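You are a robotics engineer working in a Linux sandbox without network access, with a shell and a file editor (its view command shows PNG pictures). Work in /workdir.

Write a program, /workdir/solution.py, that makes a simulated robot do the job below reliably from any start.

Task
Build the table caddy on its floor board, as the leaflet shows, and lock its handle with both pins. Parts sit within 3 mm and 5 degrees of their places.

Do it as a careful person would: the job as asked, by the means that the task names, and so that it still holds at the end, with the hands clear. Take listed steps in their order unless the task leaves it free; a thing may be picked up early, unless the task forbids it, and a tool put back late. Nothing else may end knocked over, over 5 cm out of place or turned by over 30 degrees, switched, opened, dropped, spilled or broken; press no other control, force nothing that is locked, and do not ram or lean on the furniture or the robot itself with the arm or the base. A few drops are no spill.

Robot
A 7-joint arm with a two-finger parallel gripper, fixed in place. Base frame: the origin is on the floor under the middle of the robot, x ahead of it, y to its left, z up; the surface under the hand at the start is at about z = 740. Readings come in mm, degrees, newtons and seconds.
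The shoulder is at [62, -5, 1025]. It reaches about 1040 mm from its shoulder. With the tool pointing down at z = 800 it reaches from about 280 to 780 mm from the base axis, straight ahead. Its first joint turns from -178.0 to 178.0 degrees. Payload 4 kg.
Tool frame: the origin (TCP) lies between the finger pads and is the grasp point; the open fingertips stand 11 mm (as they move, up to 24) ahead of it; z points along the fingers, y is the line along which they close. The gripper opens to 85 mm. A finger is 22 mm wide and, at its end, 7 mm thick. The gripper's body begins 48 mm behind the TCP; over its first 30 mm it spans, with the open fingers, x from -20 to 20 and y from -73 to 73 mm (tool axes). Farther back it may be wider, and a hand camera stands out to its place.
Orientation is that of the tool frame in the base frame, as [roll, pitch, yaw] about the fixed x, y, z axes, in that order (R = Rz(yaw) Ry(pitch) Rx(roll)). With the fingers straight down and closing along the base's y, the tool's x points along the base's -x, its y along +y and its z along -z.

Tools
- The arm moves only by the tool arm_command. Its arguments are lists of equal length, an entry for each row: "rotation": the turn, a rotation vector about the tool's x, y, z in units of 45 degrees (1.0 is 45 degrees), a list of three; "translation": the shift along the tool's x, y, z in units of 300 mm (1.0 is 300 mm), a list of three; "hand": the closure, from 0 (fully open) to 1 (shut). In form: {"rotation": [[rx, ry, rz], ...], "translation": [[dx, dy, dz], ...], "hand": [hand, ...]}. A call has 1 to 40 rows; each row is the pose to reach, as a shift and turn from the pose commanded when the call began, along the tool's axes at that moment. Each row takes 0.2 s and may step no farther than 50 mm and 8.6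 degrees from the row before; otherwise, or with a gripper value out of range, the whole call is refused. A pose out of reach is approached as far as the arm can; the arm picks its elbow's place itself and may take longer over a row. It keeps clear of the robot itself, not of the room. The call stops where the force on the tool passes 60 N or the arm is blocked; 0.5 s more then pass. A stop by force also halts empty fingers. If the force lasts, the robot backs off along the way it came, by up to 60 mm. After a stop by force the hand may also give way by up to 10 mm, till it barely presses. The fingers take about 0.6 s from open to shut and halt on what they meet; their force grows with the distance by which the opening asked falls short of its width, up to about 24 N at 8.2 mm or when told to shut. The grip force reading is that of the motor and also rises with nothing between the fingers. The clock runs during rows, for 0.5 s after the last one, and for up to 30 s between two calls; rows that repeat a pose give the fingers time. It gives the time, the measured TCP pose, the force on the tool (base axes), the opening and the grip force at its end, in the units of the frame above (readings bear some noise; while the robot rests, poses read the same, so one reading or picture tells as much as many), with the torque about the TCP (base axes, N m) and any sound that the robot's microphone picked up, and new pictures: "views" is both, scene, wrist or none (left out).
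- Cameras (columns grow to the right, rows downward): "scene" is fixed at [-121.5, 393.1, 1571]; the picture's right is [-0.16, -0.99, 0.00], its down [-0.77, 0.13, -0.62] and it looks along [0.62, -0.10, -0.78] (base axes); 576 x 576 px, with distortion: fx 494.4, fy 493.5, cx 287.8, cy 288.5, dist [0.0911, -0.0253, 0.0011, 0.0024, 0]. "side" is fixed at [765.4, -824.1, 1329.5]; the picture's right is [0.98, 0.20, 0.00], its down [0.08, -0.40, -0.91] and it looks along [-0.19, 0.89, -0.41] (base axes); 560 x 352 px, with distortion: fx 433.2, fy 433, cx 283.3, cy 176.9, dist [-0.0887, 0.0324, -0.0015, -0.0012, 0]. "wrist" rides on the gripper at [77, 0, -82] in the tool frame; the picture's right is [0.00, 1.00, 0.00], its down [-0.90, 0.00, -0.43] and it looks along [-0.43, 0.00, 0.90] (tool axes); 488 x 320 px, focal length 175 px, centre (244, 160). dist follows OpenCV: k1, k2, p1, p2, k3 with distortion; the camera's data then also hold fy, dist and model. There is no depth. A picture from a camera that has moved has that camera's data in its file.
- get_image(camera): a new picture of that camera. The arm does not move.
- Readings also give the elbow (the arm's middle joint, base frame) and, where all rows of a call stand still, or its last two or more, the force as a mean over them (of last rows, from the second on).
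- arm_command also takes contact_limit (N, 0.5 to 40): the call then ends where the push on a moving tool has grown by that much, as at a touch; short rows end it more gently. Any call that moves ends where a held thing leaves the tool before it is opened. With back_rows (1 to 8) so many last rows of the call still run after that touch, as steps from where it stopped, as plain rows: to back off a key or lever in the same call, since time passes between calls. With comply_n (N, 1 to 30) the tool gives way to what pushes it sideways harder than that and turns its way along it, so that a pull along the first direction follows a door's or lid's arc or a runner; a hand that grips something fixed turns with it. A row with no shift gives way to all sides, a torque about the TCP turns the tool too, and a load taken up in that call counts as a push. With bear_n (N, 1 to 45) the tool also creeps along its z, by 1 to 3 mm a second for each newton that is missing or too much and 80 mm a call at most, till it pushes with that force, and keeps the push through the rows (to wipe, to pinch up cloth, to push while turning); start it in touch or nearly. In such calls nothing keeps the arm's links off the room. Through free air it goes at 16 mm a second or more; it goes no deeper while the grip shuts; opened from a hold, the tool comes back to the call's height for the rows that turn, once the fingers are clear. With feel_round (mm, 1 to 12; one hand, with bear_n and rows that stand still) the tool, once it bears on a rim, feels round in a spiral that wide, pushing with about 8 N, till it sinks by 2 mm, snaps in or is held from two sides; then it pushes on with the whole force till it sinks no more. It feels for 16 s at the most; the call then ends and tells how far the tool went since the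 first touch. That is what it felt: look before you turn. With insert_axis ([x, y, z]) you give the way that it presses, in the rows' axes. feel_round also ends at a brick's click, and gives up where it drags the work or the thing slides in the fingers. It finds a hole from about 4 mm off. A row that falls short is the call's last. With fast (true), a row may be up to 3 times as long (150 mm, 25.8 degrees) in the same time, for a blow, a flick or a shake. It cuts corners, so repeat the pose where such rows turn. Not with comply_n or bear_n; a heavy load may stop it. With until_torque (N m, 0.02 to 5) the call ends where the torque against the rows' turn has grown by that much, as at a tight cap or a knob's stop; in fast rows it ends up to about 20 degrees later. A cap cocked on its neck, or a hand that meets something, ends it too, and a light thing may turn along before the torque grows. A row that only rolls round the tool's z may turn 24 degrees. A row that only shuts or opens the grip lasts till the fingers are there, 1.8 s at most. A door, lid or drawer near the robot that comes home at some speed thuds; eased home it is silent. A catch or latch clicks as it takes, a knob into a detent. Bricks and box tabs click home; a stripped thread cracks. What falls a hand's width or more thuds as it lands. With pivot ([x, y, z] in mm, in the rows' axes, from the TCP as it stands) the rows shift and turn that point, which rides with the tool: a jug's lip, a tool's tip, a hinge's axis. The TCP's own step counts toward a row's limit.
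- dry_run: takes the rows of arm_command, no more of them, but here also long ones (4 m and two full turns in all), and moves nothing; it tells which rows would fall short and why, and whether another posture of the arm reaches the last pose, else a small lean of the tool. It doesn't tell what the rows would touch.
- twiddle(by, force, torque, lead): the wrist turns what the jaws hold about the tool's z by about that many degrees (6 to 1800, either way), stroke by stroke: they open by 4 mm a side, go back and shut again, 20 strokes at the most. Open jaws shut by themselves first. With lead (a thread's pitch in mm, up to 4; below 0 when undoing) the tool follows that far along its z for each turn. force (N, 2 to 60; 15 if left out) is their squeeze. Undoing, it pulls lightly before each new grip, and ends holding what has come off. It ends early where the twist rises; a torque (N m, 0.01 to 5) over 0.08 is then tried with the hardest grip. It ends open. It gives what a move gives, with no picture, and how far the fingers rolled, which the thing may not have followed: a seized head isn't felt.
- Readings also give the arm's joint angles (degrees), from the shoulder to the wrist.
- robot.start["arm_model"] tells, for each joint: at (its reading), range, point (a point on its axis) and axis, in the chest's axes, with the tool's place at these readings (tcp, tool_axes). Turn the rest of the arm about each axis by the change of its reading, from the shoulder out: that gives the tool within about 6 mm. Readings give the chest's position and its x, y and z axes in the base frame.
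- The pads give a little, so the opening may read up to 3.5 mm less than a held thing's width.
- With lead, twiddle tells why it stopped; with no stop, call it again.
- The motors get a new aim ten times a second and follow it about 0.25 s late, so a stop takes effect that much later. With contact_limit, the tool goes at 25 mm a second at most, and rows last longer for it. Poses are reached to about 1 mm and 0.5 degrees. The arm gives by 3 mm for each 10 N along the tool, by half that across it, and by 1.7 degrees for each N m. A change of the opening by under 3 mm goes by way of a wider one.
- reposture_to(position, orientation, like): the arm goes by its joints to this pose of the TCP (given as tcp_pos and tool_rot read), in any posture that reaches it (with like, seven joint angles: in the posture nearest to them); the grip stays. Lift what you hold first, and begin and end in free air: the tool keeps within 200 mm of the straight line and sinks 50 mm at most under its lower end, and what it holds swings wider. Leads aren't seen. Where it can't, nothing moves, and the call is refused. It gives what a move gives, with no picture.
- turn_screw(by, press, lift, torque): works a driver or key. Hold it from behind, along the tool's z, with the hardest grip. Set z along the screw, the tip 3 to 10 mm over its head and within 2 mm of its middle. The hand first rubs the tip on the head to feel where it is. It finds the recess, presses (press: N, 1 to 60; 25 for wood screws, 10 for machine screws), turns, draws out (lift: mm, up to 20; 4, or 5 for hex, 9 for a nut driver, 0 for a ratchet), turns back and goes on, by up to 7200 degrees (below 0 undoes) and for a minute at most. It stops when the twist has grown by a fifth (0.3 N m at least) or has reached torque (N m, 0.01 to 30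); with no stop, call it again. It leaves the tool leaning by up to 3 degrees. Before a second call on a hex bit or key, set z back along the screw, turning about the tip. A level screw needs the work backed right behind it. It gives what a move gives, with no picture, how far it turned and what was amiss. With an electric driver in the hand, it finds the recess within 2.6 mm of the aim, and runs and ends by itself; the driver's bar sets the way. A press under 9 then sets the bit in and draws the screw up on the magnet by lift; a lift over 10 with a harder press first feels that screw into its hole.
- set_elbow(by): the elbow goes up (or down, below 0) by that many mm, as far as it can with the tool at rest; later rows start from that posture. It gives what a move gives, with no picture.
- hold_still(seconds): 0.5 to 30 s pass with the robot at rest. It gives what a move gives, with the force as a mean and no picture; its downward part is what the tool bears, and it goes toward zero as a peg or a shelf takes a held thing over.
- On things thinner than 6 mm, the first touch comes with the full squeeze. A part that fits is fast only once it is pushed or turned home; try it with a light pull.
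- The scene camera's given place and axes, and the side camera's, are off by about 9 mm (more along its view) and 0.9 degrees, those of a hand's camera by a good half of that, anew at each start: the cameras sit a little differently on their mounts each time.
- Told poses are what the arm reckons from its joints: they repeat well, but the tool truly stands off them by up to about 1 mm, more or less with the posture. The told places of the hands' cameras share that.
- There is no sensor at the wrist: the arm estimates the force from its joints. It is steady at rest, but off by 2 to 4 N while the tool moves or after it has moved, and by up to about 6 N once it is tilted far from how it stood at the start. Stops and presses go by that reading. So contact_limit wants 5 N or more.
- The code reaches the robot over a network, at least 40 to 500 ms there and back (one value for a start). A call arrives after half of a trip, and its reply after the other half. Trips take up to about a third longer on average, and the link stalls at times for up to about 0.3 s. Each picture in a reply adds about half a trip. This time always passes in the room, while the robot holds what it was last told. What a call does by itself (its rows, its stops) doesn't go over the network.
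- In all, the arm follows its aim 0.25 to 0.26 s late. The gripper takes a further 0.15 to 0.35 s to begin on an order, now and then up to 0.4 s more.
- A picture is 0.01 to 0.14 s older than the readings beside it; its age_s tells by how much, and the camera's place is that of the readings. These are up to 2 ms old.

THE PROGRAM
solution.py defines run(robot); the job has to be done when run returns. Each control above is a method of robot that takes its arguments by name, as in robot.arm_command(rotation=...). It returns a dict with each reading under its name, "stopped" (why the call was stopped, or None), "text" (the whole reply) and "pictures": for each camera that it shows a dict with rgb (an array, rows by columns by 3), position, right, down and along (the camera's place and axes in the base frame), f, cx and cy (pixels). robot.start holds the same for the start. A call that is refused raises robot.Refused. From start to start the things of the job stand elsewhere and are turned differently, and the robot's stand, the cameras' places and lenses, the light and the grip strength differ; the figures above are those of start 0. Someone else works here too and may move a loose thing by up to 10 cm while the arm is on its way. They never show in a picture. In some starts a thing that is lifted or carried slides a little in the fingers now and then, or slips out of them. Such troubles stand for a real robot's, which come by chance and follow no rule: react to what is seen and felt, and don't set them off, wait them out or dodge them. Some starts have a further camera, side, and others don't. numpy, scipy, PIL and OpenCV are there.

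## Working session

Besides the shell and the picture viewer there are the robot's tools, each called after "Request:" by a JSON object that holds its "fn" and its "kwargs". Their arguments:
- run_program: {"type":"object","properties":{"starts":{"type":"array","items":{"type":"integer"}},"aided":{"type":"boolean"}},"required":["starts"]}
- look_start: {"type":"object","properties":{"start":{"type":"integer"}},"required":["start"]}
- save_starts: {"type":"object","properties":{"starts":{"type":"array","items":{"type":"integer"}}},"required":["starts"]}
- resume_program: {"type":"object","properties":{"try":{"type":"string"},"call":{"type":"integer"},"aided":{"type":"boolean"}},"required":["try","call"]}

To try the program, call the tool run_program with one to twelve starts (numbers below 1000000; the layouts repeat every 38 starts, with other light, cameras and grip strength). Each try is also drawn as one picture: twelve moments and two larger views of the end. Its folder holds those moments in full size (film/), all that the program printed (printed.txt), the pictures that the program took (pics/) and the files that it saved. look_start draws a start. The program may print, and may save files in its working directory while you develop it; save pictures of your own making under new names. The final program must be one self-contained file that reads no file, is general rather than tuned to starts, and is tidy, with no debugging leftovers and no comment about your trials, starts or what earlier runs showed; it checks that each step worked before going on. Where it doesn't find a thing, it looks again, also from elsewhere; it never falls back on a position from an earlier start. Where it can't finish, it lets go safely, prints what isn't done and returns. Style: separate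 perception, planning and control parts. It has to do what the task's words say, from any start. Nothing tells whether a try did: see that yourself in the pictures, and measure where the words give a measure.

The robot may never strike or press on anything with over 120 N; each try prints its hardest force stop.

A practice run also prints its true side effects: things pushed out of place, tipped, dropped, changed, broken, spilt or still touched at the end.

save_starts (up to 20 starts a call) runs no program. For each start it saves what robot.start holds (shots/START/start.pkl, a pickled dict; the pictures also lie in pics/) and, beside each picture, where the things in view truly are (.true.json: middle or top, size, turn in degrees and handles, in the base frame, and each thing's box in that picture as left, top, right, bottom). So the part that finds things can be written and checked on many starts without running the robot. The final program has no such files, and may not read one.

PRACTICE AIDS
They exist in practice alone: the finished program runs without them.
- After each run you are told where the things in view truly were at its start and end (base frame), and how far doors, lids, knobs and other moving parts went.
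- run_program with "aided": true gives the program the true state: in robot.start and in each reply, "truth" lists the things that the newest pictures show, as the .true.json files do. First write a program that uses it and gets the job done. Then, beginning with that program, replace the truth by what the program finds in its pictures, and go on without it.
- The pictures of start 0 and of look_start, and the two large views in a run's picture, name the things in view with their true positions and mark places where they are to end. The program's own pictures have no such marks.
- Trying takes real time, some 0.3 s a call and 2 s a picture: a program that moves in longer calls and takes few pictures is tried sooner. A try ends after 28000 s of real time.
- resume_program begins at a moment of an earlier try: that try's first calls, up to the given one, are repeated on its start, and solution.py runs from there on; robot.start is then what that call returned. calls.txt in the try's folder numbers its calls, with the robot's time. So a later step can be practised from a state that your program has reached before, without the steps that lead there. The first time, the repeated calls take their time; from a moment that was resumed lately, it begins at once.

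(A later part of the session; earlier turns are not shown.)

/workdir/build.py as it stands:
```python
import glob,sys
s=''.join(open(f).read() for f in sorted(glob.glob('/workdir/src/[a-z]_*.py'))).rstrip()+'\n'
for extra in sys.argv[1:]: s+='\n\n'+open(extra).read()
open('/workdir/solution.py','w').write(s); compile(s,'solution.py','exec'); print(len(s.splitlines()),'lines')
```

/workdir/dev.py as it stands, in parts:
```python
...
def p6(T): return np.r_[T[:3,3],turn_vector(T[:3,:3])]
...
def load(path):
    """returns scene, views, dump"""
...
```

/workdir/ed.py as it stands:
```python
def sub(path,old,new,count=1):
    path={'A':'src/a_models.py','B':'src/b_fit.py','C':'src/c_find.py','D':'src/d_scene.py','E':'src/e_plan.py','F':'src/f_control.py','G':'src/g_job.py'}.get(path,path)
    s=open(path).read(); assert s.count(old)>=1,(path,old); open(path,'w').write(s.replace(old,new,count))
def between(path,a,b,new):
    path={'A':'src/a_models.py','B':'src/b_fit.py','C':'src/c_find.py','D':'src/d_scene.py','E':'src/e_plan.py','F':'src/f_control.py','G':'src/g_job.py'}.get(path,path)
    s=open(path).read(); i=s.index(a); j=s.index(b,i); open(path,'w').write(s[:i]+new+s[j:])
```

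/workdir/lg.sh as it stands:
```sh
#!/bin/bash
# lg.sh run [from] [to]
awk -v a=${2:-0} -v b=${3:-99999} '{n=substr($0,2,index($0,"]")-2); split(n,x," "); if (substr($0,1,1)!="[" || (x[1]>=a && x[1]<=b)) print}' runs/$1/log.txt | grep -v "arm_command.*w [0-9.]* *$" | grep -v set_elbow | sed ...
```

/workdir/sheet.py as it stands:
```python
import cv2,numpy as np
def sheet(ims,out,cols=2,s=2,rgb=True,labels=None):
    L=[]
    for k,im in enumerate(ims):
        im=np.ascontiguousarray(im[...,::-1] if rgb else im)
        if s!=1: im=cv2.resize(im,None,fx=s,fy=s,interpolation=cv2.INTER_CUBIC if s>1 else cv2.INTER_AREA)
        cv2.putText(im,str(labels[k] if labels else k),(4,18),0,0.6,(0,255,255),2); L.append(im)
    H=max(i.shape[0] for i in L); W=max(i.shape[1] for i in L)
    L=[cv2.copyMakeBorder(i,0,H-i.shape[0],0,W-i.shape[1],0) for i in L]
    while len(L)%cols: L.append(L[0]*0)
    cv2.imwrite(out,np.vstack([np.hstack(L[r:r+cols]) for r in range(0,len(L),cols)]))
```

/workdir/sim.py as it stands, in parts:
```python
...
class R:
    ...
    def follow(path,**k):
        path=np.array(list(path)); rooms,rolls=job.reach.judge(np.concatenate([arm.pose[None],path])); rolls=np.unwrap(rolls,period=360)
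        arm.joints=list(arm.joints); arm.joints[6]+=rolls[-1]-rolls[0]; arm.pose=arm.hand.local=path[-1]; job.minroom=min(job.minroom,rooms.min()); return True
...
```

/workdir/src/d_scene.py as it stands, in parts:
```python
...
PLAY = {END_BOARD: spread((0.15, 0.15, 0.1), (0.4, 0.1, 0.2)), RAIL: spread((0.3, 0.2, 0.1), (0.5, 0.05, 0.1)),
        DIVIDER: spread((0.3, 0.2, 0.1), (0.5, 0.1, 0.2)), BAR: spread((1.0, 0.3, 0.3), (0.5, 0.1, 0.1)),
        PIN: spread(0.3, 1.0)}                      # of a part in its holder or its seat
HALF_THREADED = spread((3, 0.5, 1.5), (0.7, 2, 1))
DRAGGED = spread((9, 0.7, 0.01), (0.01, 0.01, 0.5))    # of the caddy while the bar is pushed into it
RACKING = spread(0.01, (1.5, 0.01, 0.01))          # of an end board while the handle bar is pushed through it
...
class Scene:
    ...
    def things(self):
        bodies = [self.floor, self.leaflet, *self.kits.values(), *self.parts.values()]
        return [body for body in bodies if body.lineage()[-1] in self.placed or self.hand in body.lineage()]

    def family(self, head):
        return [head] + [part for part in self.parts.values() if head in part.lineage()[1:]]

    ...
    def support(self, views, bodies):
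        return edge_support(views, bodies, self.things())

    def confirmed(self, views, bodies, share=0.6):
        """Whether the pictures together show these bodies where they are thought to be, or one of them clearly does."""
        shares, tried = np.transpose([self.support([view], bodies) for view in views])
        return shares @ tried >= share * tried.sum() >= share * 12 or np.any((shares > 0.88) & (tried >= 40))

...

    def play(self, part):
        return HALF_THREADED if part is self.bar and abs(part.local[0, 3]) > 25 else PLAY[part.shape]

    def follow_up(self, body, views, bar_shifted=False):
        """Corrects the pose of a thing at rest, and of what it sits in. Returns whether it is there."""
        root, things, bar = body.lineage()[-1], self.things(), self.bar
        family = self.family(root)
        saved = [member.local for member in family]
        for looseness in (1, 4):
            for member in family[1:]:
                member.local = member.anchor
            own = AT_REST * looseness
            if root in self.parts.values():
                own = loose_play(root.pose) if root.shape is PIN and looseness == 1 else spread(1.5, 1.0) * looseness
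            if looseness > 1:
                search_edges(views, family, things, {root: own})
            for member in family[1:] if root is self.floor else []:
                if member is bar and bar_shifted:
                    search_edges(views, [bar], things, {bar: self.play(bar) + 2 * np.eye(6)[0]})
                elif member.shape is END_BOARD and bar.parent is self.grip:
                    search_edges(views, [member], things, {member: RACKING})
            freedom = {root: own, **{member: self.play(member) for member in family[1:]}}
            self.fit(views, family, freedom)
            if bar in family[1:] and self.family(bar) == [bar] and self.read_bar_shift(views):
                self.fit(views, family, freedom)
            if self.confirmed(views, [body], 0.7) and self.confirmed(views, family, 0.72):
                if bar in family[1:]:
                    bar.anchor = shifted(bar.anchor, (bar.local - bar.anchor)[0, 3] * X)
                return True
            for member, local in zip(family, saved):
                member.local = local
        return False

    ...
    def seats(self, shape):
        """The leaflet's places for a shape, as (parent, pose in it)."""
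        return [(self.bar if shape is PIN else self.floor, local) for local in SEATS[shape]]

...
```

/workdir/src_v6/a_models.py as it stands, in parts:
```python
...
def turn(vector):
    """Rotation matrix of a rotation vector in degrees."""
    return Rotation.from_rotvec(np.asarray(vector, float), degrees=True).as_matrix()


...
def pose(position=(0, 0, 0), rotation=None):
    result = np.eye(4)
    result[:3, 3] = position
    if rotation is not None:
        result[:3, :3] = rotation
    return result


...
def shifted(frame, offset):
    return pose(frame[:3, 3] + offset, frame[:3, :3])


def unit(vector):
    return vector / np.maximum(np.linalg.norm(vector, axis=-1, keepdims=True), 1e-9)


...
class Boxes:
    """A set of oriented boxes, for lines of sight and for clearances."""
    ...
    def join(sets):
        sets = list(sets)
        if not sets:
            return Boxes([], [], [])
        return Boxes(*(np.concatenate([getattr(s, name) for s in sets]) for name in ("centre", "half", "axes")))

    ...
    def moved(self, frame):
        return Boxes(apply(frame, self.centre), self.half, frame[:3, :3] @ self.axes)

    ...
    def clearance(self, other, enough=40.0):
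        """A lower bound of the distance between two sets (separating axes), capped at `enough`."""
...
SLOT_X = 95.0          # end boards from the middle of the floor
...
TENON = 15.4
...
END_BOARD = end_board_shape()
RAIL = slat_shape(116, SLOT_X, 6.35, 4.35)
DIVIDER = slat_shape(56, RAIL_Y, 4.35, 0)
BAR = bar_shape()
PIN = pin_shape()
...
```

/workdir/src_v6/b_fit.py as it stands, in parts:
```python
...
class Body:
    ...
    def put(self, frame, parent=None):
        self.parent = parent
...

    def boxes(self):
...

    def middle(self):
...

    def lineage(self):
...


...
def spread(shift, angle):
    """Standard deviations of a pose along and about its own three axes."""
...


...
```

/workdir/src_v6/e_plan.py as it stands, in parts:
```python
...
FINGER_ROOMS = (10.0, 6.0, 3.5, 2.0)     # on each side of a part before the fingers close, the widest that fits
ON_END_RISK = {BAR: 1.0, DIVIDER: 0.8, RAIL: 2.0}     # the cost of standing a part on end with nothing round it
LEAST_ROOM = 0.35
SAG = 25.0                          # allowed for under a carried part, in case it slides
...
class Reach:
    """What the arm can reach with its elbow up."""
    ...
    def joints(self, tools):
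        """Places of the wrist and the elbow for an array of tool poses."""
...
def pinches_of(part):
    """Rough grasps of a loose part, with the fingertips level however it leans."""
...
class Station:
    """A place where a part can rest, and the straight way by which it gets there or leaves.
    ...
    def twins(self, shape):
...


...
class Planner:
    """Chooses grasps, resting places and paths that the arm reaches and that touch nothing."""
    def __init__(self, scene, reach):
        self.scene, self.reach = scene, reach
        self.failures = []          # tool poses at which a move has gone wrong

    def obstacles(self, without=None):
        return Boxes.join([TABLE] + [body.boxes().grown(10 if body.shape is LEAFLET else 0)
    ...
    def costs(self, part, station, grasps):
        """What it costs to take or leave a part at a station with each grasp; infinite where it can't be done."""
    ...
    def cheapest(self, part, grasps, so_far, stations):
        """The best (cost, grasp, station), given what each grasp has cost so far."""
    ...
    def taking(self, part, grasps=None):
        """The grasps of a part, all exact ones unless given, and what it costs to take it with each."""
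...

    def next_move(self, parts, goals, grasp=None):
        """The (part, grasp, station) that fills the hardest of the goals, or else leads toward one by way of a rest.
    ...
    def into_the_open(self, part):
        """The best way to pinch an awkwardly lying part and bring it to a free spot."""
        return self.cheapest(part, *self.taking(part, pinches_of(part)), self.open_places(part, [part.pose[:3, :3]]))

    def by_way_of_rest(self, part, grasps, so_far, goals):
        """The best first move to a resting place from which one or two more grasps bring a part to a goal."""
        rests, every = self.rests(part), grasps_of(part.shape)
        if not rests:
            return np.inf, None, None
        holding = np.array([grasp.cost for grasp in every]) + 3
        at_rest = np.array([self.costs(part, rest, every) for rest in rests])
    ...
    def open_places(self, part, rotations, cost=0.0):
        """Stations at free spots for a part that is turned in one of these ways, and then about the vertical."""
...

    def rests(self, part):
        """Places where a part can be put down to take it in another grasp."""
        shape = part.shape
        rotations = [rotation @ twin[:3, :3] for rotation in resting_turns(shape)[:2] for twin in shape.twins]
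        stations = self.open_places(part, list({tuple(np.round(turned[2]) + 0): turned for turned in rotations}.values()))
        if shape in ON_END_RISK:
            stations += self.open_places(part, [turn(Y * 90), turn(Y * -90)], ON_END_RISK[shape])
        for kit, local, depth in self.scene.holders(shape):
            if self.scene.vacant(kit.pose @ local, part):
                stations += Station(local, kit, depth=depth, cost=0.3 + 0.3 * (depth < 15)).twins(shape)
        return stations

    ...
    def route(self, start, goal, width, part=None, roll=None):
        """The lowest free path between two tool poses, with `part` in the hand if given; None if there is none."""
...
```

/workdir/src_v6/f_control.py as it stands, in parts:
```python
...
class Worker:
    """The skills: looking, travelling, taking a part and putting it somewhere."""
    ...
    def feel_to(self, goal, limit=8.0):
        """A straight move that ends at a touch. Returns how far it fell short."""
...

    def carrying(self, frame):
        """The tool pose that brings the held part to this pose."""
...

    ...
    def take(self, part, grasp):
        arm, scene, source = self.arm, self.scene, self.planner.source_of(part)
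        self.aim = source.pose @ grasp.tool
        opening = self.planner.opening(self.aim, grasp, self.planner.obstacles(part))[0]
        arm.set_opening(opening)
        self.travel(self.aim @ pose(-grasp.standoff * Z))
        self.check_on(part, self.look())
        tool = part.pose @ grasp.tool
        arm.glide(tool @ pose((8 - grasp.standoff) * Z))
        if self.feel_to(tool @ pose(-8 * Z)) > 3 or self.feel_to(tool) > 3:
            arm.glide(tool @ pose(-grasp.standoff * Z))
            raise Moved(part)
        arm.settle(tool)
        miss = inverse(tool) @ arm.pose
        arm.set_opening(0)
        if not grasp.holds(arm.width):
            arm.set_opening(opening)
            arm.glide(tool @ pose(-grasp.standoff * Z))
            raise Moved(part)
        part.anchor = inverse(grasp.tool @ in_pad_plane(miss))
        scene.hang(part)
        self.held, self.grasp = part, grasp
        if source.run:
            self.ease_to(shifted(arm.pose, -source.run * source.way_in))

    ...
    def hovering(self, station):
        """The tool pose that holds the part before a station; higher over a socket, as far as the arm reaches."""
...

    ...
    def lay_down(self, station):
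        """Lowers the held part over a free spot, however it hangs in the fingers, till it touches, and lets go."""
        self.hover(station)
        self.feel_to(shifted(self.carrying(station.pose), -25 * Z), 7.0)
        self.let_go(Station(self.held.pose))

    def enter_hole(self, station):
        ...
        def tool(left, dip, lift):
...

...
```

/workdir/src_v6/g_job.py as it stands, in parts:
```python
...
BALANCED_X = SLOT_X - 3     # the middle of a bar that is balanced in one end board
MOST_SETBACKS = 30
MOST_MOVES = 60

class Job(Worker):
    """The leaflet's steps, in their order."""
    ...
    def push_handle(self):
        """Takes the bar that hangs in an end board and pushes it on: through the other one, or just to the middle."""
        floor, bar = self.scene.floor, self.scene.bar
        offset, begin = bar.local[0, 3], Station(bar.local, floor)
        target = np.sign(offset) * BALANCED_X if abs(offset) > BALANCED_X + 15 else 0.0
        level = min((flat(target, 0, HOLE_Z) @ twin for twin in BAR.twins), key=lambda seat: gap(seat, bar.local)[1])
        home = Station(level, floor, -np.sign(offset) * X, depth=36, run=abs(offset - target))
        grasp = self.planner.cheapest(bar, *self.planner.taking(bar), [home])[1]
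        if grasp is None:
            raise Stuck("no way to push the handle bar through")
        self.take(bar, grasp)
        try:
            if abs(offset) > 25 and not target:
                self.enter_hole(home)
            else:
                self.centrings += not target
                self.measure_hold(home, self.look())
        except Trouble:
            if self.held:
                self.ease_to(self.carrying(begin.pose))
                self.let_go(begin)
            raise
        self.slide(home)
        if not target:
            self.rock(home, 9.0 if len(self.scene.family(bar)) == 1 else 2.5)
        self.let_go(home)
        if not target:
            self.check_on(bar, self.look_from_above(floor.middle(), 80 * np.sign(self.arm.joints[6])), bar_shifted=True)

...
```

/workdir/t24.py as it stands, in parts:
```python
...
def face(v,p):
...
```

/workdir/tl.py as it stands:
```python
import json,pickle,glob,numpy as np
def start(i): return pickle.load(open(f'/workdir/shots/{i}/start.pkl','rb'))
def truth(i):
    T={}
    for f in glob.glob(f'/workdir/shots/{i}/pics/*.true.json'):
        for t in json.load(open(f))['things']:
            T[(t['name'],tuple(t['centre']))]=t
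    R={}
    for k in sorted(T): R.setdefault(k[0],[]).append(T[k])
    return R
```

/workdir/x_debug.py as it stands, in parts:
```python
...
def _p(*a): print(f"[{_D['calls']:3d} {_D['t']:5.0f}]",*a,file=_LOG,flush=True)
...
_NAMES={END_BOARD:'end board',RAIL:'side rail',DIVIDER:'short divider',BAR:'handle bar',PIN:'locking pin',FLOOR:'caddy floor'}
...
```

```bash
cd /workdir && cat sim.py; cat t53.py; cat x_collect.py
```

```text
"""Kinematic dry run of the job logic."""
from dev import *
import sys
class R:
    class Refused(Exception): pass
    def __init__(s,i): s.start=start(i)
LEAF=pickle.load(open('v/leaf.pkl','rb'))
def setup(i):
    job=Job(R(i)); sc=job.scene; B=true_bodies(i); t=truth(i)
    sc.floor.put(B['floor'].pose); 
    for k in KITS: sc.kits[k].put(B[k].pose)
    if 'bar' in B: sc.bar.put(B['bar'].pose)
    else: return None
    L=LEAF[i]; mid=apply(L,LEAFLET.middle)[:2] if i!=21 else (560,534)
    sc.leaflet.put(flat(*mid,741,-45)@pose((0,-72,0)))
    sc.placed|={sc.floor,sc.leaflet,sc.bar,*sc.kits.values()}
    arm=job.arm; job.log=[]; job.minroom=99
    def follow(path,**k):
        path=np.array(list(path)); rooms,rolls=job.reach.judge(np.concatenate([arm.pose[None],path])); rolls=np.unwrap(rolls,period=360)
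        arm.joints=list(arm.joints); arm.joints[6]+=rolls[-1]-rolls[0]; arm.pose=arm.hand.local=path[-1]; job.minroom=min(job.minroom,rooms.min()); return True
    arm.follow=follow
    def set_opening(w): arm.width=w if w else job.want
    arm.set_opening=set_opening
    arm.pose=arm.hand.local=job.lookout(sc.floor.middle(),1000,60); arm.joints=[0]*6+[job.reach.judge(arm.pose[None])[1][0]]
    job.look=lambda *a:[]; job.check_on=lambda *a,**k:None; job.measure_hold=lambda *a:Hold(True,False,False); job.raise_elbow=lambda:None; job.inspect=lambda:None
    sc.follow_up=lambda *a,**k:True; sc.follow_drag=lambda *a:0.0; sc.follow_hold=lambda *a,**k:(True,0); job.seek=lambda *a:None
    def push_in(st,off): follow([job.carrying(st.pose)]); return 0
    job.push_in=push_in
    take=job.take
    def tk(part,g): job.want=g.width; take(part,g)
    job.take=tk
    lg=job.let_go
    def let_go(st):
        g=job.grasp; job.log.append(f"{job.held.name[:1]}{'' if st.parent in (sc.floor,sc.bar) else '>'+(st.parent.name[0] if st.parent else 'T')}:w{g.width:.0f}t{np.degrees(np.arccos(min(1,-(st.pose@g.tool)[2,2]))):.0f}"+(str(np.round(apply(g.tool,Z*fingertip(g.width))[1:]).astype(int).tolist()).replace(' ','') if job.held.shape is PIN else '')); lg(st)
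    job.let_go=let_go
    def tinit(s,*a): Exception.__init__(s,*a); job.log.append('!!'+str(a[0])[:25])
    Trouble.__init__=tinit
    return job
def go(job):
    try: job.build(); return 'ok'
    except GiveUp as e: return 'FAIL'
if __name__=='__main__':
    for i in eval(sys.argv[1]):
        t=time.time(); job=setup(i)
        if job is None: print(i,'no truth'); continue
        r=go(job); print(i,r,f'room {job.minroom:.0f} {time.time()-t:.0f}s',' '.join(x for x in job.log if not x.endswith('t0') or '>' in x),flush=True)
import pickle,numpy as np,collections
R=pickle.load(open('v/s1.pkl','rb'))+pickle.load(open('v/s2.pkl','rb')); c=collections.Counter(); RR=[]
for r in R:
    k=r[0].split('/')[1]; c[k]+=1
    if c[k]<=12: RR.append(r)
print(len(RR))
S=np.arange(-84.,85)
def old(dk,o,off):
    m=np.abs(S-off)<=44; near=np.abs(S-off)<2.5
    return S[m][dk[m].argmax()] if dk[m].max()>max(0.5,0.25+dk[near].max()) else off
def mk(kind,wd,th):
    def rule(dk,o,off):
        sh,n=o[...,0],o[...,1]
        if kind=='miss': e=((sh-1)*n).sum(1)
        elif kind=='share': e=100*(sh*n).sum(1)/np.maximum(n.sum(1),1)
        else: e=((sh-0.75)*n).sum(1)
        me=np.interp(S,S[::2],e)+wd*np.minimum(dk,1); m=np.abs(S-off)<=44; near=np.abs(S-off)<2.5
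        return S[m][me[m].argmax()] if me[m].max()>me[near].max()+th else off
    return rule
def ev(name,rule,show=False):
    out=[]
    for off in (0,6,-6,12,-12,24,-24,40,-40):
        e=np.array([rule(r[2],r[3],off) for r in RR]); out.append(f'{np.sum(np.abs(e)<=3)}/{np.sum((np.abs(e)>3)&(e!=off))}')
        if show and off==0: print([(r[0][5:],round(r[1]),x) for r,x in zip(RR,e) if abs(x)>3])
    print(name,*out)
ev('old',old,True)
for kind in ('miss','share','net'):
    for wd,th in ((5,3),(8,4),(8,6),(12,6),(16,8)): ev(f'{kind} {wd} {th}',mk(kind,wd,th),(wd,th)==(8,4))
def _collect(robot):
    job=Job(robot); sc=job.scene; arm=job.arm
    rnd=np.random.default_rng(int(np.asarray(robot.start['pictures']['scene']['rgb']).sum()))
    job.survey()
    mode=int(rnd.integers(4)); _p('MODE',mode)
    for _ in range([0,1,2,4][mode]):
        try: job.next_step()
        except Trouble as t: job.recover(t)
    for shape in [(END_BOARD,DIVIDER,PIN),(END_BOARD,RAIL,PIN),(RAIL,PIN,BAR),(DIVIDER,BAR,PIN)][mode]:
        try:
            part=[p for p in job.spare(shape)][int(rnd.integers(len(job.spare(shape))))]
            g,c=job.planner.taking(part); job.take(part,g[int(c.argmin())])
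            goal=job.lookout(sc.floor.middle(),1000+40*(shape is END_BOARD),job.arm.joints[6]*0.5)
            path=job.planner.route(arm.pose,goal,round(arm.width),part,arm.joints[6])
            k=int(rnd.integers(3,min(len(path),24)+1)); arm.closure=1.0
            rows=[inverse(arm.pose)@t for t in path[:min(k+2,len(path))]]
            arm.call('arm_command',rotation=[(turn_vector(r[:3,:3])/45).tolist() for r in rows],translation=[(r[:3,3]/300).tolist() for r in rows],hand=[1.0]*(len(rows)-3)+[0.55]*3,views='none')
            arm.rest(); arm.set_opening(0)
            try: job.check_hold()
            except Moved: pass
            spot=part.middle(); side=np.sign(arm.joints[6])
            far=job.look_from_above(spot,60*side)+job.look_from_above(spot,150*side)
            known=[b.middle() for b in sc.things() if b.shape is shape]
            c=[t for t in _D['truth'] if t['name']==_NAMES[shape] and all(np.linalg.norm(np.array(t['centre'])-m)>6 for m in known)]
            _p('DROPPED',part.name,'from',spot,'to',[(t['centre'],t['tilt']) for t in c])
            near=job.views_around(np.array(c[0]['centre'],float)) if c else []
            _dump(sc,far+near,'drop',(part.name,spot,len(far),c))
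        except Trouble as t:
            if job.held: break
    job.travel(job.lookout(sc.floor.middle(),LOOKOUT_Z,0))
_run=_collect
```

```bash
cd /workdir && export OMP_NUM_THREADS=1 OPENBLAS_NUM_THREADS=1 && cat > t54.py <<'EOF'
from dev import *
sc,views,d=load('runs/021_start256/d087_up.pkl')
st=start(256%38); reach=Reach(st); pl=Planner(sc,reach)
part=sc.parts['end board 2']; print(p6(part.pose), part.pose[:3,:3], 'floor',p6(sc.floor.pose))
g,c=pl.taking(part)
ok=np.isfinite(c); print(ok.sum(),len(g))
for gi,ci in zip(g,c):
    if np.isfinite(ci): print(gi.width, np.round(gi.tool[:3,3]), np.round(gi.tool[:3,2],2), np.round(gi.tool[:3,0],2), round(ci,2))
goals=[tw for par,loc in sc.seats(END_BOARD) for tw in Station(loc,par,depth=TENON).twins(END_BOARD)]
for s in goals:
    cc=pl.costs(part,s,g); print('goal',np.isfinite(cc).sum(), sorted({round(float(np.degrees(np.arctan2(gi.tool[0,2],-gi.tool[2,2])))) for gi,x in zip(g,cc) if np.isfinite(x) and gi.width==12}))
EOF
python t54.py | tail -60
```

```text
[419.07 450.33 812.14 -98.29  72.69  68.17] [[ 0.11 -0.96 -0.27]
 [-0.33 -0.29  0.9 ]
 [-0.94 -0.   -0.35]] floor [335.48 342.84 755.55   0.11   0.03 141.88]
9 242
12 [ -8.   0. 131.] [0.92 0.   0.38] [-0.38  0.    0.92] 0.42
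12 [ -8.   0. 132.] [0.97 0.   0.26] [ 0.26  0.   -0.97] 0.51
12 [ -8.   0. 132.] [0.97 0.   0.26] [-0.26  0.    0.97] 0.51
12 [ -8.   0. 133.] [0.99 0.   0.13] [ 0.13  0.   -0.99] 1.78
12 [ -8.   0. 133.] [0.99 0.   0.13] [-0.13  0.    0.99] 1.78
12 [ -8.   0. 110.] [0.97 0.   0.26] [ 0.26  0.   -0.97] 0.38
12 [ -8.   0. 110.] [0.97 0.   0.26] [-0.26  0.    0.97] 0.38
12 [ -8.   0. 111.] [0.99 0.   0.13] [ 0.13  0.   -0.99] 1.09
12 [ -8.   0. 111.] [0.99 0.   0.13] [-0.13  0.    0.99] 1.09
goal 106 [-22, -15, -7, 0, 7, 15, 23, 30]
goal 106 [-30, -22, -15, -7, 0, 7, 15, 23]
goal 107 [-22, -15, -7, 0, 7, 15, 23, 30]
goal 107 [-30, -22, -15, -7, 0, 7, 15, 23]
```

```bash
cd /workdir && export OMP_NUM_THREADS=1 OPENBLAS_NUM_THREADS=1 && cat > e11.py <<'EOF'
from ed import *
sub('E','''ON_END_RISK = {BAR: 1.0, DIVIDER: 0.8, RAIL: 2.0}     # the cost of standing a part on end with nothing round it
''','''# How a part can stand on a narrow side with nothing round it: its turn about y, and the cost of that risk.
NARROW_STANDS = {END_BOARD: (110.3, 1.0), RAIL: (90, 2.0), DIVIDER: (90, 0.8), BAR: (90, 1.0)}
''')
sub('E','''        if shape in ON_END_RISK:
            stations += self.open_places(part, [turn(Y * 90), turn(Y * -90)], ON_END_RISK[shape])
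''','''        if shape in NARROW_STANDS:
            angle, risk = NARROW_STANDS[shape]
            stations += self.open_places(part, [turn(Y * angle), turn(Y * -angle)], risk)
''')
sub('E','''        """The best way to pinch an awkwardly lying part and bring it to a free spot."""
        return self.cheapest(part, *self.taking(part, pinches_of(part)), self.open_places(part, [part.pose[:3, :3]]))
''','''        """The best way to pinch an awkwardly lying part and bring it to a free spot.

        If that has been done and has not helped, the part is set down aslant, so that it comes to lie on its face.
        """
        rotation = part.pose[:3, :3]
        hinge = unit((rotation @ part.shape.long_axis + 0.01 * rotation[:, 0]) * (1, 1, 0))
        rotations = [turn(hinge * lean) @ rotation for lean in ((30, -30) if part in self.laid_down else (0,))]
        return self.cheapest(part, *self.taking(part, pinches_of(part)), self.open_places(part, rotations))
''')
sub('E','''        self.failures = []          # tool poses at which a move has gone wrong
''','''        self.failures = []          # tool poses at which a move has gone wrong
        self.laid_down = set()      # parts whose last move was from a pinch to a free spot
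''')
sub('F','''        self.held, self.grasp = part, grasp
''','''        self.held, self.grasp = part, grasp
        self.planner.laid_down.discard(part)
''')
sub('F','''        self.feel_to(shifted(self.carrying(station.pose), -25 * Z), 7.0)
''','''        self.feel_to(shifted(self.carrying(station.pose), -25 * Z), 7.0)
        self.planner.laid_down.add(self.held)
''')
sub('G','MOST_SETBACKS = 30\nMOST_MOVES = 60','MOST_SETBACKS = 50\nMOST_MOVES = 100')
EOF
python e11.py && cat >> t54.py <<'EOF'
t=time.time()
goals=[[Station(loc,par,depth=TENON)] for par,loc in sc.seats(END_BOARD)]
for k in range(4):
    m=pl.next_move([part],goals); print(time.time()-t, m and (m[1].rough,m[1].width,np.round(m[1].tool[:3,2],2),p6(m[2].pose),m[2].parent and m[2].parent.name))
    if m[2].parent is sc.floor: break
    part.put(m[2].pose,m[2].parent)
EOF
python t54.py | tail -4; ./lg.sh 021_start261 215 260
```

```text
goal 107 [-30, -22, -15, -7, 0, 7, 15, 23]
3.748253583908081 (False, 12, array([0.92, 0.  , 0.38]), array([346.18, 571.67, 813.75,  42.99, 103.8 , -29.94]), None)
7.64706826210022 (False, 12, array([ 0.79,  0.  , -0.61]), array([159.55, 678.49, 766.33,   0.08,   0.02,  64.66]), 'end kit')
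7.870876312255859 (False, 12, array([ 0.13,  0.  , -0.99]), array([410.22, 284.2 , 755.44,   0.04,   0.08,  51.88]), 'floor board')
[221 387] taken w 16.1 [27.9 47.1 -20.4 90.8 21.2 45.6 72. ]
[222 393] ENTER [-92. 0. 145. 0. 0. 180.] w16 tip[38. 0. -7.] tilt0
[225 395] hold handle bar True 0.0 slid [-0.35 -0.27 -0.04 -0.06 -0.15 0.12] wr1.00/81 sc1.00/47 
[225 395] follow_up floor board False moved [0. 0. 0. 0. 0. 0.] wr0.00/0 sc0.00/0 
[225 395] TROUBLE the floor board is not where it was
[225 395] SEEK floor board [559.85 458.26 747.74]
[235 408] follow_up floor board True moved [-0.19 0.3 -0.23 -0. 0.02 0.05] wr0.43/51 sc0.97/78 wr1.00/36 
[236 414] ENTER [-92. 0. 145. 0. 0. 180.] w16 tip[38. 0. -7.] tilt0
[239 415] hold handle bar True 9.9 slid [1.69 -0.16 2.92 -0.07 -6.58 0.06] wr1.00/82 sc1.00/45 
[239 415] follow_up floor board False moved [0. 0. 0. 0. 0. 0.] wr0.00/0 sc0.00/0 
[239 415] TROUBLE the floor board is not where it was
[239 415] SEEK floor board [559.68 457.95 747.51]
[249 428] follow_up floor board True moved [0.2 -0.01 -0.01 -0.01 0.01 0. ] wr0.51/51 sc0.97/78 wr1.00/38 
[250 435] ENTER [-92. 0. 145. 0. 0. 180.] w16 tip[37. 0. -4.] tilt7
[253 436] hold handle bar True 9.9 slid [3.62 -0.06 6.74 -0.03 -12.71 0. ] wr0.97/80 sc1.00/37 
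[253 436] follow_up floor board True moved [0.34 0.35 -0.22 -0.01 -0. 0.1 ] wr1.00/18 sc0.00/0 
[257 440] hold handle bar True 0.0 slid [3.64 -0.15 6.74 -0.03 -12.75 -0.04] wr0.98/81 sc1.00/31 
[257 440] follow_up floor board True moved [0.52 -0.1 -0.21 0.02 -0.01 -0.09] wr1.00/20 sc0.00/0 
```

```bash
cd /workdir && export OMP_NUM_THREADS=1 OPENBLAS_NUM_THREADS=1 && cat > e12.py <<'EOF'
from ed import *
sub('D','''            if self.confirmed(views, [body], 0.7) and self.confirmed(views, family, 0.72):
''','''            covered = len(self.family(body)) > 1 and self.support(views, [body])[1] < 12    # what sits in it will do
            if (covered or self.confirmed(views, [body], 0.7)) and self.confirmed(views, family, 0.72):
''')
EOF
python e12.py; ./lg.sh 021_start251 235 300
```

```text
[236 473] follow_up floor board True moved [-0.49 -0.05 0.24 0.02 0.02 0.06] wr0.00/0 sc1.00/69 
[240 478] follow_up floor board True moved [-0.12 0.58 0.16 0.01 0.01 -0.01] wr0.00/0 sc1.00/70 
[244 483] follow_up floor board True moved [0.52 0.15 0.02 -0.01 -0.01 -0.01] wr1.00/17 sc0.97/71 
[248 489] follow_up floor board True moved [0.37 0.58 -0.44 0.02 -0.01 0.09] wr1.00/18 sc0.97/72 
[252 494] follow_up floor board True moved [0.27 -0.31 0.18 0.02 0.07 -0.13] wr1.00/19 sc0.90/72 
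[258 503] follow_up handle bar True moved [-4.93 -0.43 -0.85 -0.22 0.08 -3.43] barx -96.2 wr1.00/120 sc0.96/57 
[258 503] TAKE handle bar w16 tip[56. 0. -10.] tilt0
[264 517] follow_up handle bar True moved [2.22 1.25 3.21 0.16 -3.68 1.52] barx -93.7 wr0.48/79 sc0.91/70 
[270 530] taken w 16.1 [47.5 28. -0.7 93.8 3.1 55.6 -34.6]
[270 530] ENTER [0. 0. 145. 0. 0. 0.] w16 tip[56. 0. -10.] tilt0
[273 531] hold handle bar True 0.0 slid [-0.96 -0.22 2.95 -0.09 -2.89 -0.28] wr0.93/47 sc0.95/54 
[273 531] follow_up floor board True moved [0.24 -0.09 0.49 -0. -0.06 -0. ] wr0.50/8 sc0.99/72 
[277 538] hold handle bar True 0.0 slid [-1.31 -0.47 5.09 -0.04 -2.74 -0.35] wr0.94/51 sc0.82/51 
[277 538] follow_up floor board True moved [0.77 0.25 0.46 0.02 0.1 -0.03] wr0.74/9 sc0.92/75 
[281 542] hold handle bar True 0.0 slid [-1.46 -0.33 5.6 -0.03 -2.98 -0.36] wr0.96/51 sc0.86/50 
[281 542] follow_up floor board True moved [0.19 0.18 0.08 -0.05 0.08 -0.1 ] wr0.67/9 sc0.94/75 
[289 554] follow_up floor board False moved [0. 0. 0. 0. 0. 0.] wr0.20/34 sc0.55/75 
[289 554] follow_up floor board False moved [0. 0. 0. 0. 0. 0.] wr0.47/34 sc0.95/75 
[293 560] hold handle bar True 0.0 slid [-1.4 -0.49 5.4 -0.04 -2.91 -0.19] wr0.83/52 sc0.91/51 
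[293 560] follow_up floor board True moved [-0.99 0.09 -0.22 0.01 -0.06 -0.01] wr0.81/21 sc0.97/75 
```

```bash
cd /workdir && export OMP_NUM_THREADS=1 OPENBLAS_NUM_THREADS=1 && ./lg.sh 021_start251 293 400 | cut -c1-140; python - <<'EOF'
import cv2,numpy as np
a=[cv2.imread(f'runs/021_start251/{n}.jpg') for n in ('o258_up','o264_up')]
cv2.imwrite('v/a.png',cv2.resize(np.vstack(a),None,fx=0.75,fy=0.75,interpolation=cv2.INTER_AREA))
EOF
```

```text
[293 560] hold handle bar True 0.0 slid [-1.4 -0.49 5.4 -0.04 -2.91 -0.19] wr0.83/52 sc0.91/51 
[293 560] follow_up floor board True moved [-0.99 0.09 -0.22 0.01 -0.06 -0.01] wr0.81/21 sc0.97/75 
[301 571] follow_up floor board False moved [0. 0. 0. 0. 0. 0.] wr0.15/34 sc0.70/75 
[301 571] follow_up floor board False moved [0. 0. 0. 0. 0. 0.] wr0.37/34 sc0.99/75 
[305 577] hold handle bar True 0.0 slid [-1.68 -0.47 4.85 -0.05 -2.6 -0.16] wr0.96/47 sc0.92/51 
[305 577] follow_up floor board True moved [1.01 0.04 -0.41 0.05 -0.04 -0.01] wr0.00/0 sc0.97/75 
[309 582] hold handle bar True 0.0 slid [-1.57 -0.41 4.78 -0.03 -2.55 -0.24] wr0.94/50 sc0.96/50 
[309 582] follow_up floor board True moved [0.09 -0.01 0.35 -0.03 -0.01 -0.01] wr0.71/21 sc0.98/75 
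[317 593] follow_up floor board False moved [0. 0. 0. 0. 0. 0.] wr0.73/34 sc0.92/75 
[317 593] follow_up floor board False moved [0. 0. 0. 0. 0. 0.] wr0.72/34 sc0.95/75 
[321 599] hold handle bar True 0.0 slid [-1.32 -0.49 4.73 -0.05 -2.55 -0.23] wr0.96/52 sc0.94/51 
[321 599] follow_up floor board True moved [-0.15 0.15 -0.34 0.02 0. -0.11] wr1.00/1 sc0.97/75 
[325 604] hold handle bar True 0.0 slid [-1.16 -0.17 5.01 -0.01 -2.64 -0.18] wr0.98/51 sc0.94/51 
[325 604] follow_up floor board True moved [0.31 -0.16 0.08 0.03 -0. -0.03] wr1.00/21 sc0.99/75 
[333 615] follow_up floor board True moved [0.28 0.27 0.51 0.01 0.06 -0.09] wr0.09/22 sc0.91/75 
[337 620] hold handle bar True 0.0 slid [-1.47 -0.32 4.72 0.02 -2.71 -0.21] wr0.78/51 sc0.83/50 
[337 620] follow_up floor board True moved [-4.84 -0.45 0.03 -0.02 0.03 -0.03] wr0.10/21 sc0.92/75 
[341 625] hold handle bar True 0.0 slid [-1.79 -0.17 5.23 -0.01 -2.82 -0.16] wr0.95/40 sc0.93/51 
[341 625] follow_up floor board True moved [0.22 -0.14 -0.28 -0.01 -0.05 -0.01] wr0.38/21 sc0.94/75 
[345 630] hold handle bar True 0.0 slid [-1.28 -0.29 5.17 -0.04 -2.75 -0.23] wr0.95/43 sc0.96/51 
[345 630] follow_up floor board True moved [0.53 0.12 0.37 -0.06 0.03 -0.04] wr1.00/21 sc0.96/75 
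[353 641] follow_up floor board False moved [0. 0. 0. 0. 0. 0.] wr0.19/34 sc0.53/75 
[353 641] follow_up floor board False moved [0. 0. 0. 0. 0. 0.] wr0.58/34 sc0.96/75 
[357 647] hold handle bar True 0.0 slid [-1.5 -0.51 5.06 -0.01 -2.7 -0.21] wr0.85/52 sc0.94/52 
[357 647] follow_up floor board True moved [-0.71 0.14 0.02 -0.02 -0.05 -0.03] wr0.29/21 sc0.94/75 
[365 658] follow_up floor board False moved [0. 0. 0. 0. 0. 0.] wr0.13/34 sc0.54/75 
[365 658] follow_up floor board False moved [0. 0. 0. 0. 0. 0.] wr0.10/34 sc0.98/75 
[366 663] TROUBLE the handle bar does not go into its hole
[372 672] follow_up handle bar True moved [5.24 -0.12 0.03 -0.09 -0.56 1.26] barx -91.9 wr0.98/83 sc0.92/68 
[377 677] follow_up floor board True moved [0.09 -0.35 -0. 0.02 -0.02 -0.02] barx -92.5 sc1.00/72 wr0.95/40 si1.00/52 
[377 677] follow_up end kit True moved [0.67 -0.39 -0.52 0.06 -0.03 0.1 ] barx -92.5 sc0.92/256 wr0.93/110 si0.93/71 
[377 677] TAKE handle bar w16 tip[75. 0. -7.] tilt1
[382 686] follow_up handle bar True moved [0.07 -0.07 -0.15 0.2 -0.09 -0.06] barx -92.3 wr0.97/60 sc0.95/74 
[388 698] taken w 16.1 [44.4 32.6 -1.5 86.1 1.8 61.6 -32.5]
[388 698] ENTER [0. 0. 145. 0. 0. 0.] w16 tip[75. 0. -7.] tilt0
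[391 700] hold handle bar True 0.0 slid [0.83 -0.68 -0.56 -0.05 0.41 0.04] wr0.91/39 sc0.93/62 
[391 700] follow_up floor board True moved [-0.29 0.18 -0.31 0.03 0.03 0.05] wr0.64/11 sc1.00/72 
[395 706] hold handle bar True 0.0 slid [0.25 -0.22 0.27 0. -0.11 0.01] wr1.00/29 sc0.96/55 
[395 706] follow_up floor board True moved [0.96 -0.14 0.07 0.02 0.04 -0.08] wr0.94/35 sc0.97/75 
```

View /workdir/v/a.png

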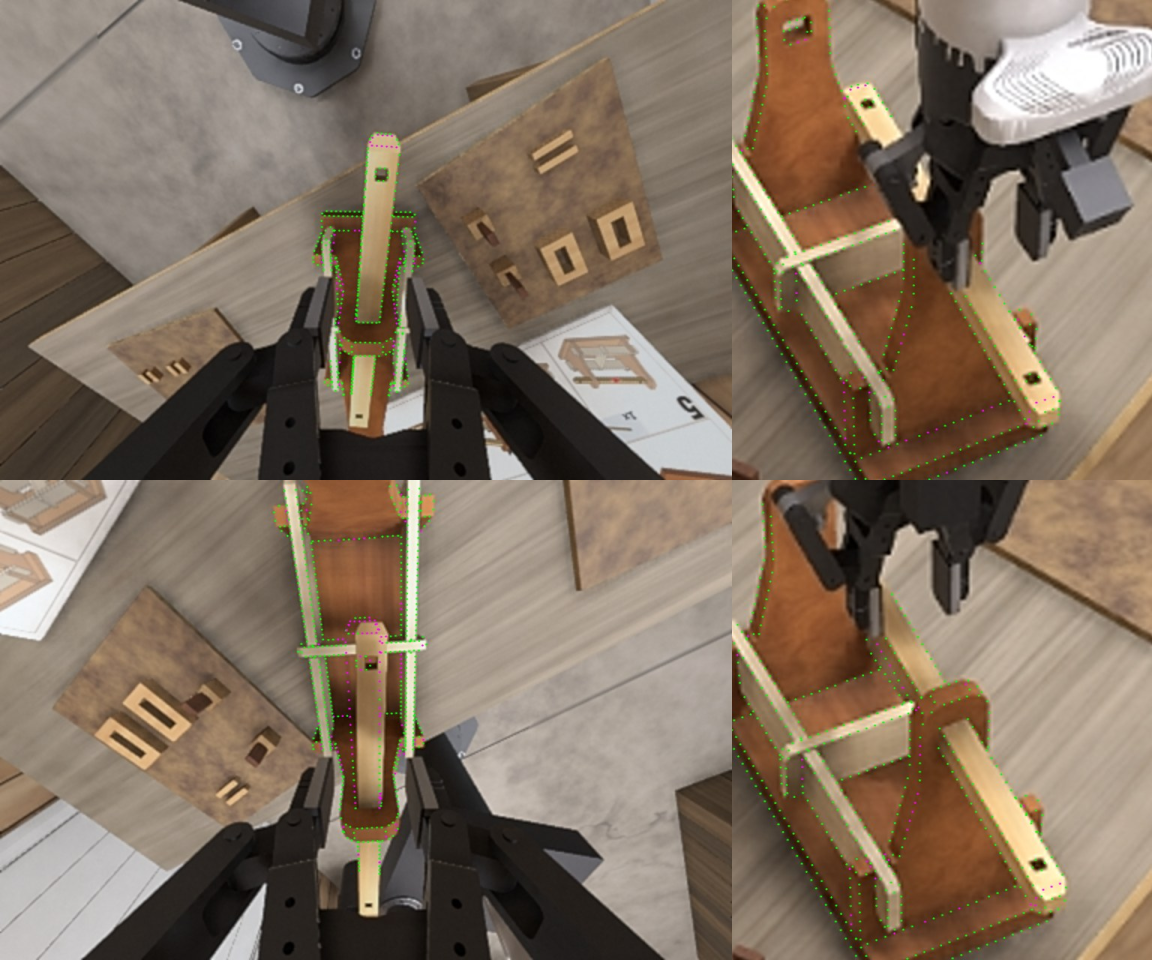

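```bash
cd /workdir && export OMP_NUM_THREADS=1 OPENBLAS_NUM_THREADS=1 && cat > t55.py <<'EOF'
from dev import *
import re
out=[]
for run in sorted(glob.glob('runs/021_*')+glob.glob('runs/019_*')+glob.glob('runs/018_*')):
    for l in open(run+'/log.txt'):
        m=re.match(r'\[ *(\d+) +\d+\] follow_up handle bar .*barx (-?[\d.]+)',l)
        if m and abs(float(m[2]))>25:
            sc,views,d=load(f'{run}/d{int(m[1]):03d}_up.pkl'); bar=sc.bar
            first=np.allclose(bar.local,bar.anchor)
            if not first and len(sys.argv)>1: bar.anchor=bar.local
            r=sc.follow_up(bar,views,first); s=[sc.support([v],[bar])[0] for v in views]
            out.append((run[5:],m[1],first,r,np.round(s,2),p6(bar.local)))
for o in out:
    if min(o[4])<0.88 or not o[3]: print(*o)
print(len(out),np.mean([o[4][:2] for o in out],0))
EOF
python t55.py; cat > e13.py <<'EOF'
from ed import *
sub('D','''HALF_THREADED = spread((3, 0.5, 1.5), (0.7, 2, 1))
''','')
sub('D','''    def play(self, part):
        return HALF_THREADED if part is self.bar and abs(part.local[0, 3]) > 25 else PLAY[part.shape]
''','''    def half_threaded(self):
        """Whether the handle bar hangs in just one end board."""
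        return self.bar.parent is self.floor and abs(self.bar.local[0, 3]) > 25

    def play(self, part):
        """The spread of a part's pose in its holder or seat. A half threaded bar can pivot about its hole."""
        if part is self.bar and self.half_threaded():
            sway = 0.5 + abs(abs(part.local[0, 3]) - SLOT_X) / 30
            return spread((3, sway, sway), (0.7, 2, 2))
        return PLAY[part.shape]
''')
sub('D','if member is bar and bar_shifted:','if member is bar and (bar_shifted or self.half_threaded()):')
sub('G','if abs(offset) > 25 and not target:','if abs(offset) > 25 and not target:')
EOF
python e13.py; python t55.py
```

```text
018_start147 230 True False [0.41 0.38] [ 92.   0. 145.   0.  -0. 180.]
018_start147 240 True False [0.39 0.26 0.   0.31] [ 92.   0. 145.   0.  -0. 180.]
018_start147 240 True False [0.39 0.26 0.   0.31] [ 92.   0. 145.   0.  -0. 180.]
018_start147 246 True False [0.42 0.   0.25 0.   0.34] [ 92.   0. 145.   0.  -0. 180.]
021_start243 679 True True [0.68 0.98] [-36.75  -0.1  140.9    2.49   4.76  -0.  ]
021_start251 264 False True [0.48 0.91] [-93.66   0.9  148.27  -0.17  -3.54  -1.83]
021_start253 246 False True [0.98 0.8 ] [  90.99   -0.08  145.16   -0.37    0.19 -179.94]
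52 [0.92 0.89]
018_start147 230 True False [0.36 0.25] [ 92.   0. 145.   0.  -0. 180.]
018_start147 240 True False [0.39 0.23 0.   0.31] [ 92.   0. 145.   0.  -0. 180.]
018_start147 240 True False [0.39 0.23 0.   0.31] [ 92.   0. 145.   0.  -0. 180.]
018_start147 246 True False [0.43 0.   0.25 0.   0.35] [ 92.   0. 145.   0.  -0. 180.]
021_start243 582 True True [0.81 0.96] [-40.44  -0.22 141.3    2.33   4.56  -0.72]
021_start243 679 True True [0.63 0.98] [-36.73  -0.09 140.89   2.11   4.74  -0.01]
021_start253 246 False True [0.98 0.78] [  90.98   -0.08  145.25   -0.36    0.44 -179.95]
52 [0.92 0.89]
```

```bash
cd /workdir && export OMP_NUM_THREADS=1 OPENBLAS_NUM_THREADS=1 && python summ.py 021 700 | grep -E "^(243|261)"; cat > x_fault.py <<'EOF'
_F={}
_init=Job.__init__
def _finit(s,robot):
    _init(s,robot); rnd=_F['rnd']=np.random.default_rng(int(np.asarray(robot.start['pictures']['scene']['rgb']).sum()))
    shapes=[RAIL,DIVIDER,BAR,PIN]
    _F['drop']=[shapes[i] for i in rnd.permutation(4)[:2]]
    _F['stale']=int(rnd.integers(0,9)); _F['takes']=0; _F['when']=int(rnd.integers(2)); _F['bar']=rnd.uniform()<0.4
    _p('FAULTS',[_NAMES[x] for x in _F['drop']],_F['stale'],_F['when'],_F['bar'])
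Job.__init__=_finit
def _stale(s,body):
    rnd=_F['rnd']; others=Boxes.join(b.boxes() for b in s.scene.things() if body not in b.lineage() and b.shape.wood!='board' and s.scene.hand not in b.lineage())
    for _ in range(50):
        d=turn(Z*rnd.uniform(0,360))@X*rnd.uniform(50,100); F=pose(body.pose[:3,3]+d,turn(Z*rnd.uniform(-15,15))@body.pose[:3,:3])
        if body.shape.boxes.moved(F).clearance(others)>5 and np.linalg.norm(F[:2,3])<700: break
    body.put(F); _p('STALE',body.name,d)
_fetch=Job.fetch
def _ffetch(s,parts,goals):
    if not s.held:
        if _F['takes']==_F['stale'] and _F['when']==0: _F['stale']=-1; _stale(s,s.scene.floor)
        if _F['bar'] and parts[0] is s.scene.bar: _F['bar']=False; _stale(s,s.scene.bar)
    r=_fetch(s,parts,goals)
    if _F['takes']==_F['stale']: _F['stale']=-1; _stale(s,s.scene.floor)
    _F['takes']+=1
    return r
Job.fetch=_ffetch
_hover=Worker.hover
def _fhover(s,station):
    if s.held.shape in _F['drop']:
        _F['drop'].remove(s.held.shape); arm=s.arm
        path=s.planner.route(arm.pose,s.hovering(station),round(arm.width),s.held,arm.joints[6])
        if path is not None:
            k=int(_F['rnd'].integers(2,len(path))); follow=arm.follow
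            def f(p,**o):
                arm.follow=follow; follow(p[:k]); _p('DROP',s.held.name,s.held.middle()); arm.closure=0.6; follow([arm.pose]*3); arm.closure=1.0
                return follow(np.concatenate([[arm.pose]*4,p[k:]]))
            arm.follow=f
    return _hover(s,station)
Worker.hover=_fhover
EOF
python build.py x_debug.py x_fault.py && python sim.py "[3,16]" && cp -r src src_v7
```

```text
243  e~10. e[79:end board 1] e<thud'>[105:end board 1] e>N[142:end board 1] e>N[184:end board 1 has shifte] e>e. e. s. s. d. hE hE p[497:handle bar has shifted]>e~10. hE[566:handle bar] hE[618:handle bar has shifted] hE[664:handle bar] hE p<thud'>[738:pin 2] p>N. p>e. p[842:handle bar has shifted]>e. hE[903:handle bar] hE h[987:handle bar has shifted] h[997:handle bar has shifted] p<thud'>[1017:pin 2] p>N<thud'>[1055:pin 2] p. p.  cpu 276.
261  e~10~10~10. e~10. s. s. d. hE[225:floor board]E~10[239:floor board]E~10 hE p~10[405:pin 1 has slid too far][410:no way to bring pin 1][417:pin 1 has shifted] p~10. p.[516:pin 2] h  cpu 112.
2587 lines
3 ok room 21 14s e:w12t8 p:w16t0[8,5] p:w16t0[-9,5]
16 ok room 7 7s e:w12t45 e:w12t30 p:w16t30[18,7] p:w16t0[-9,5]
```

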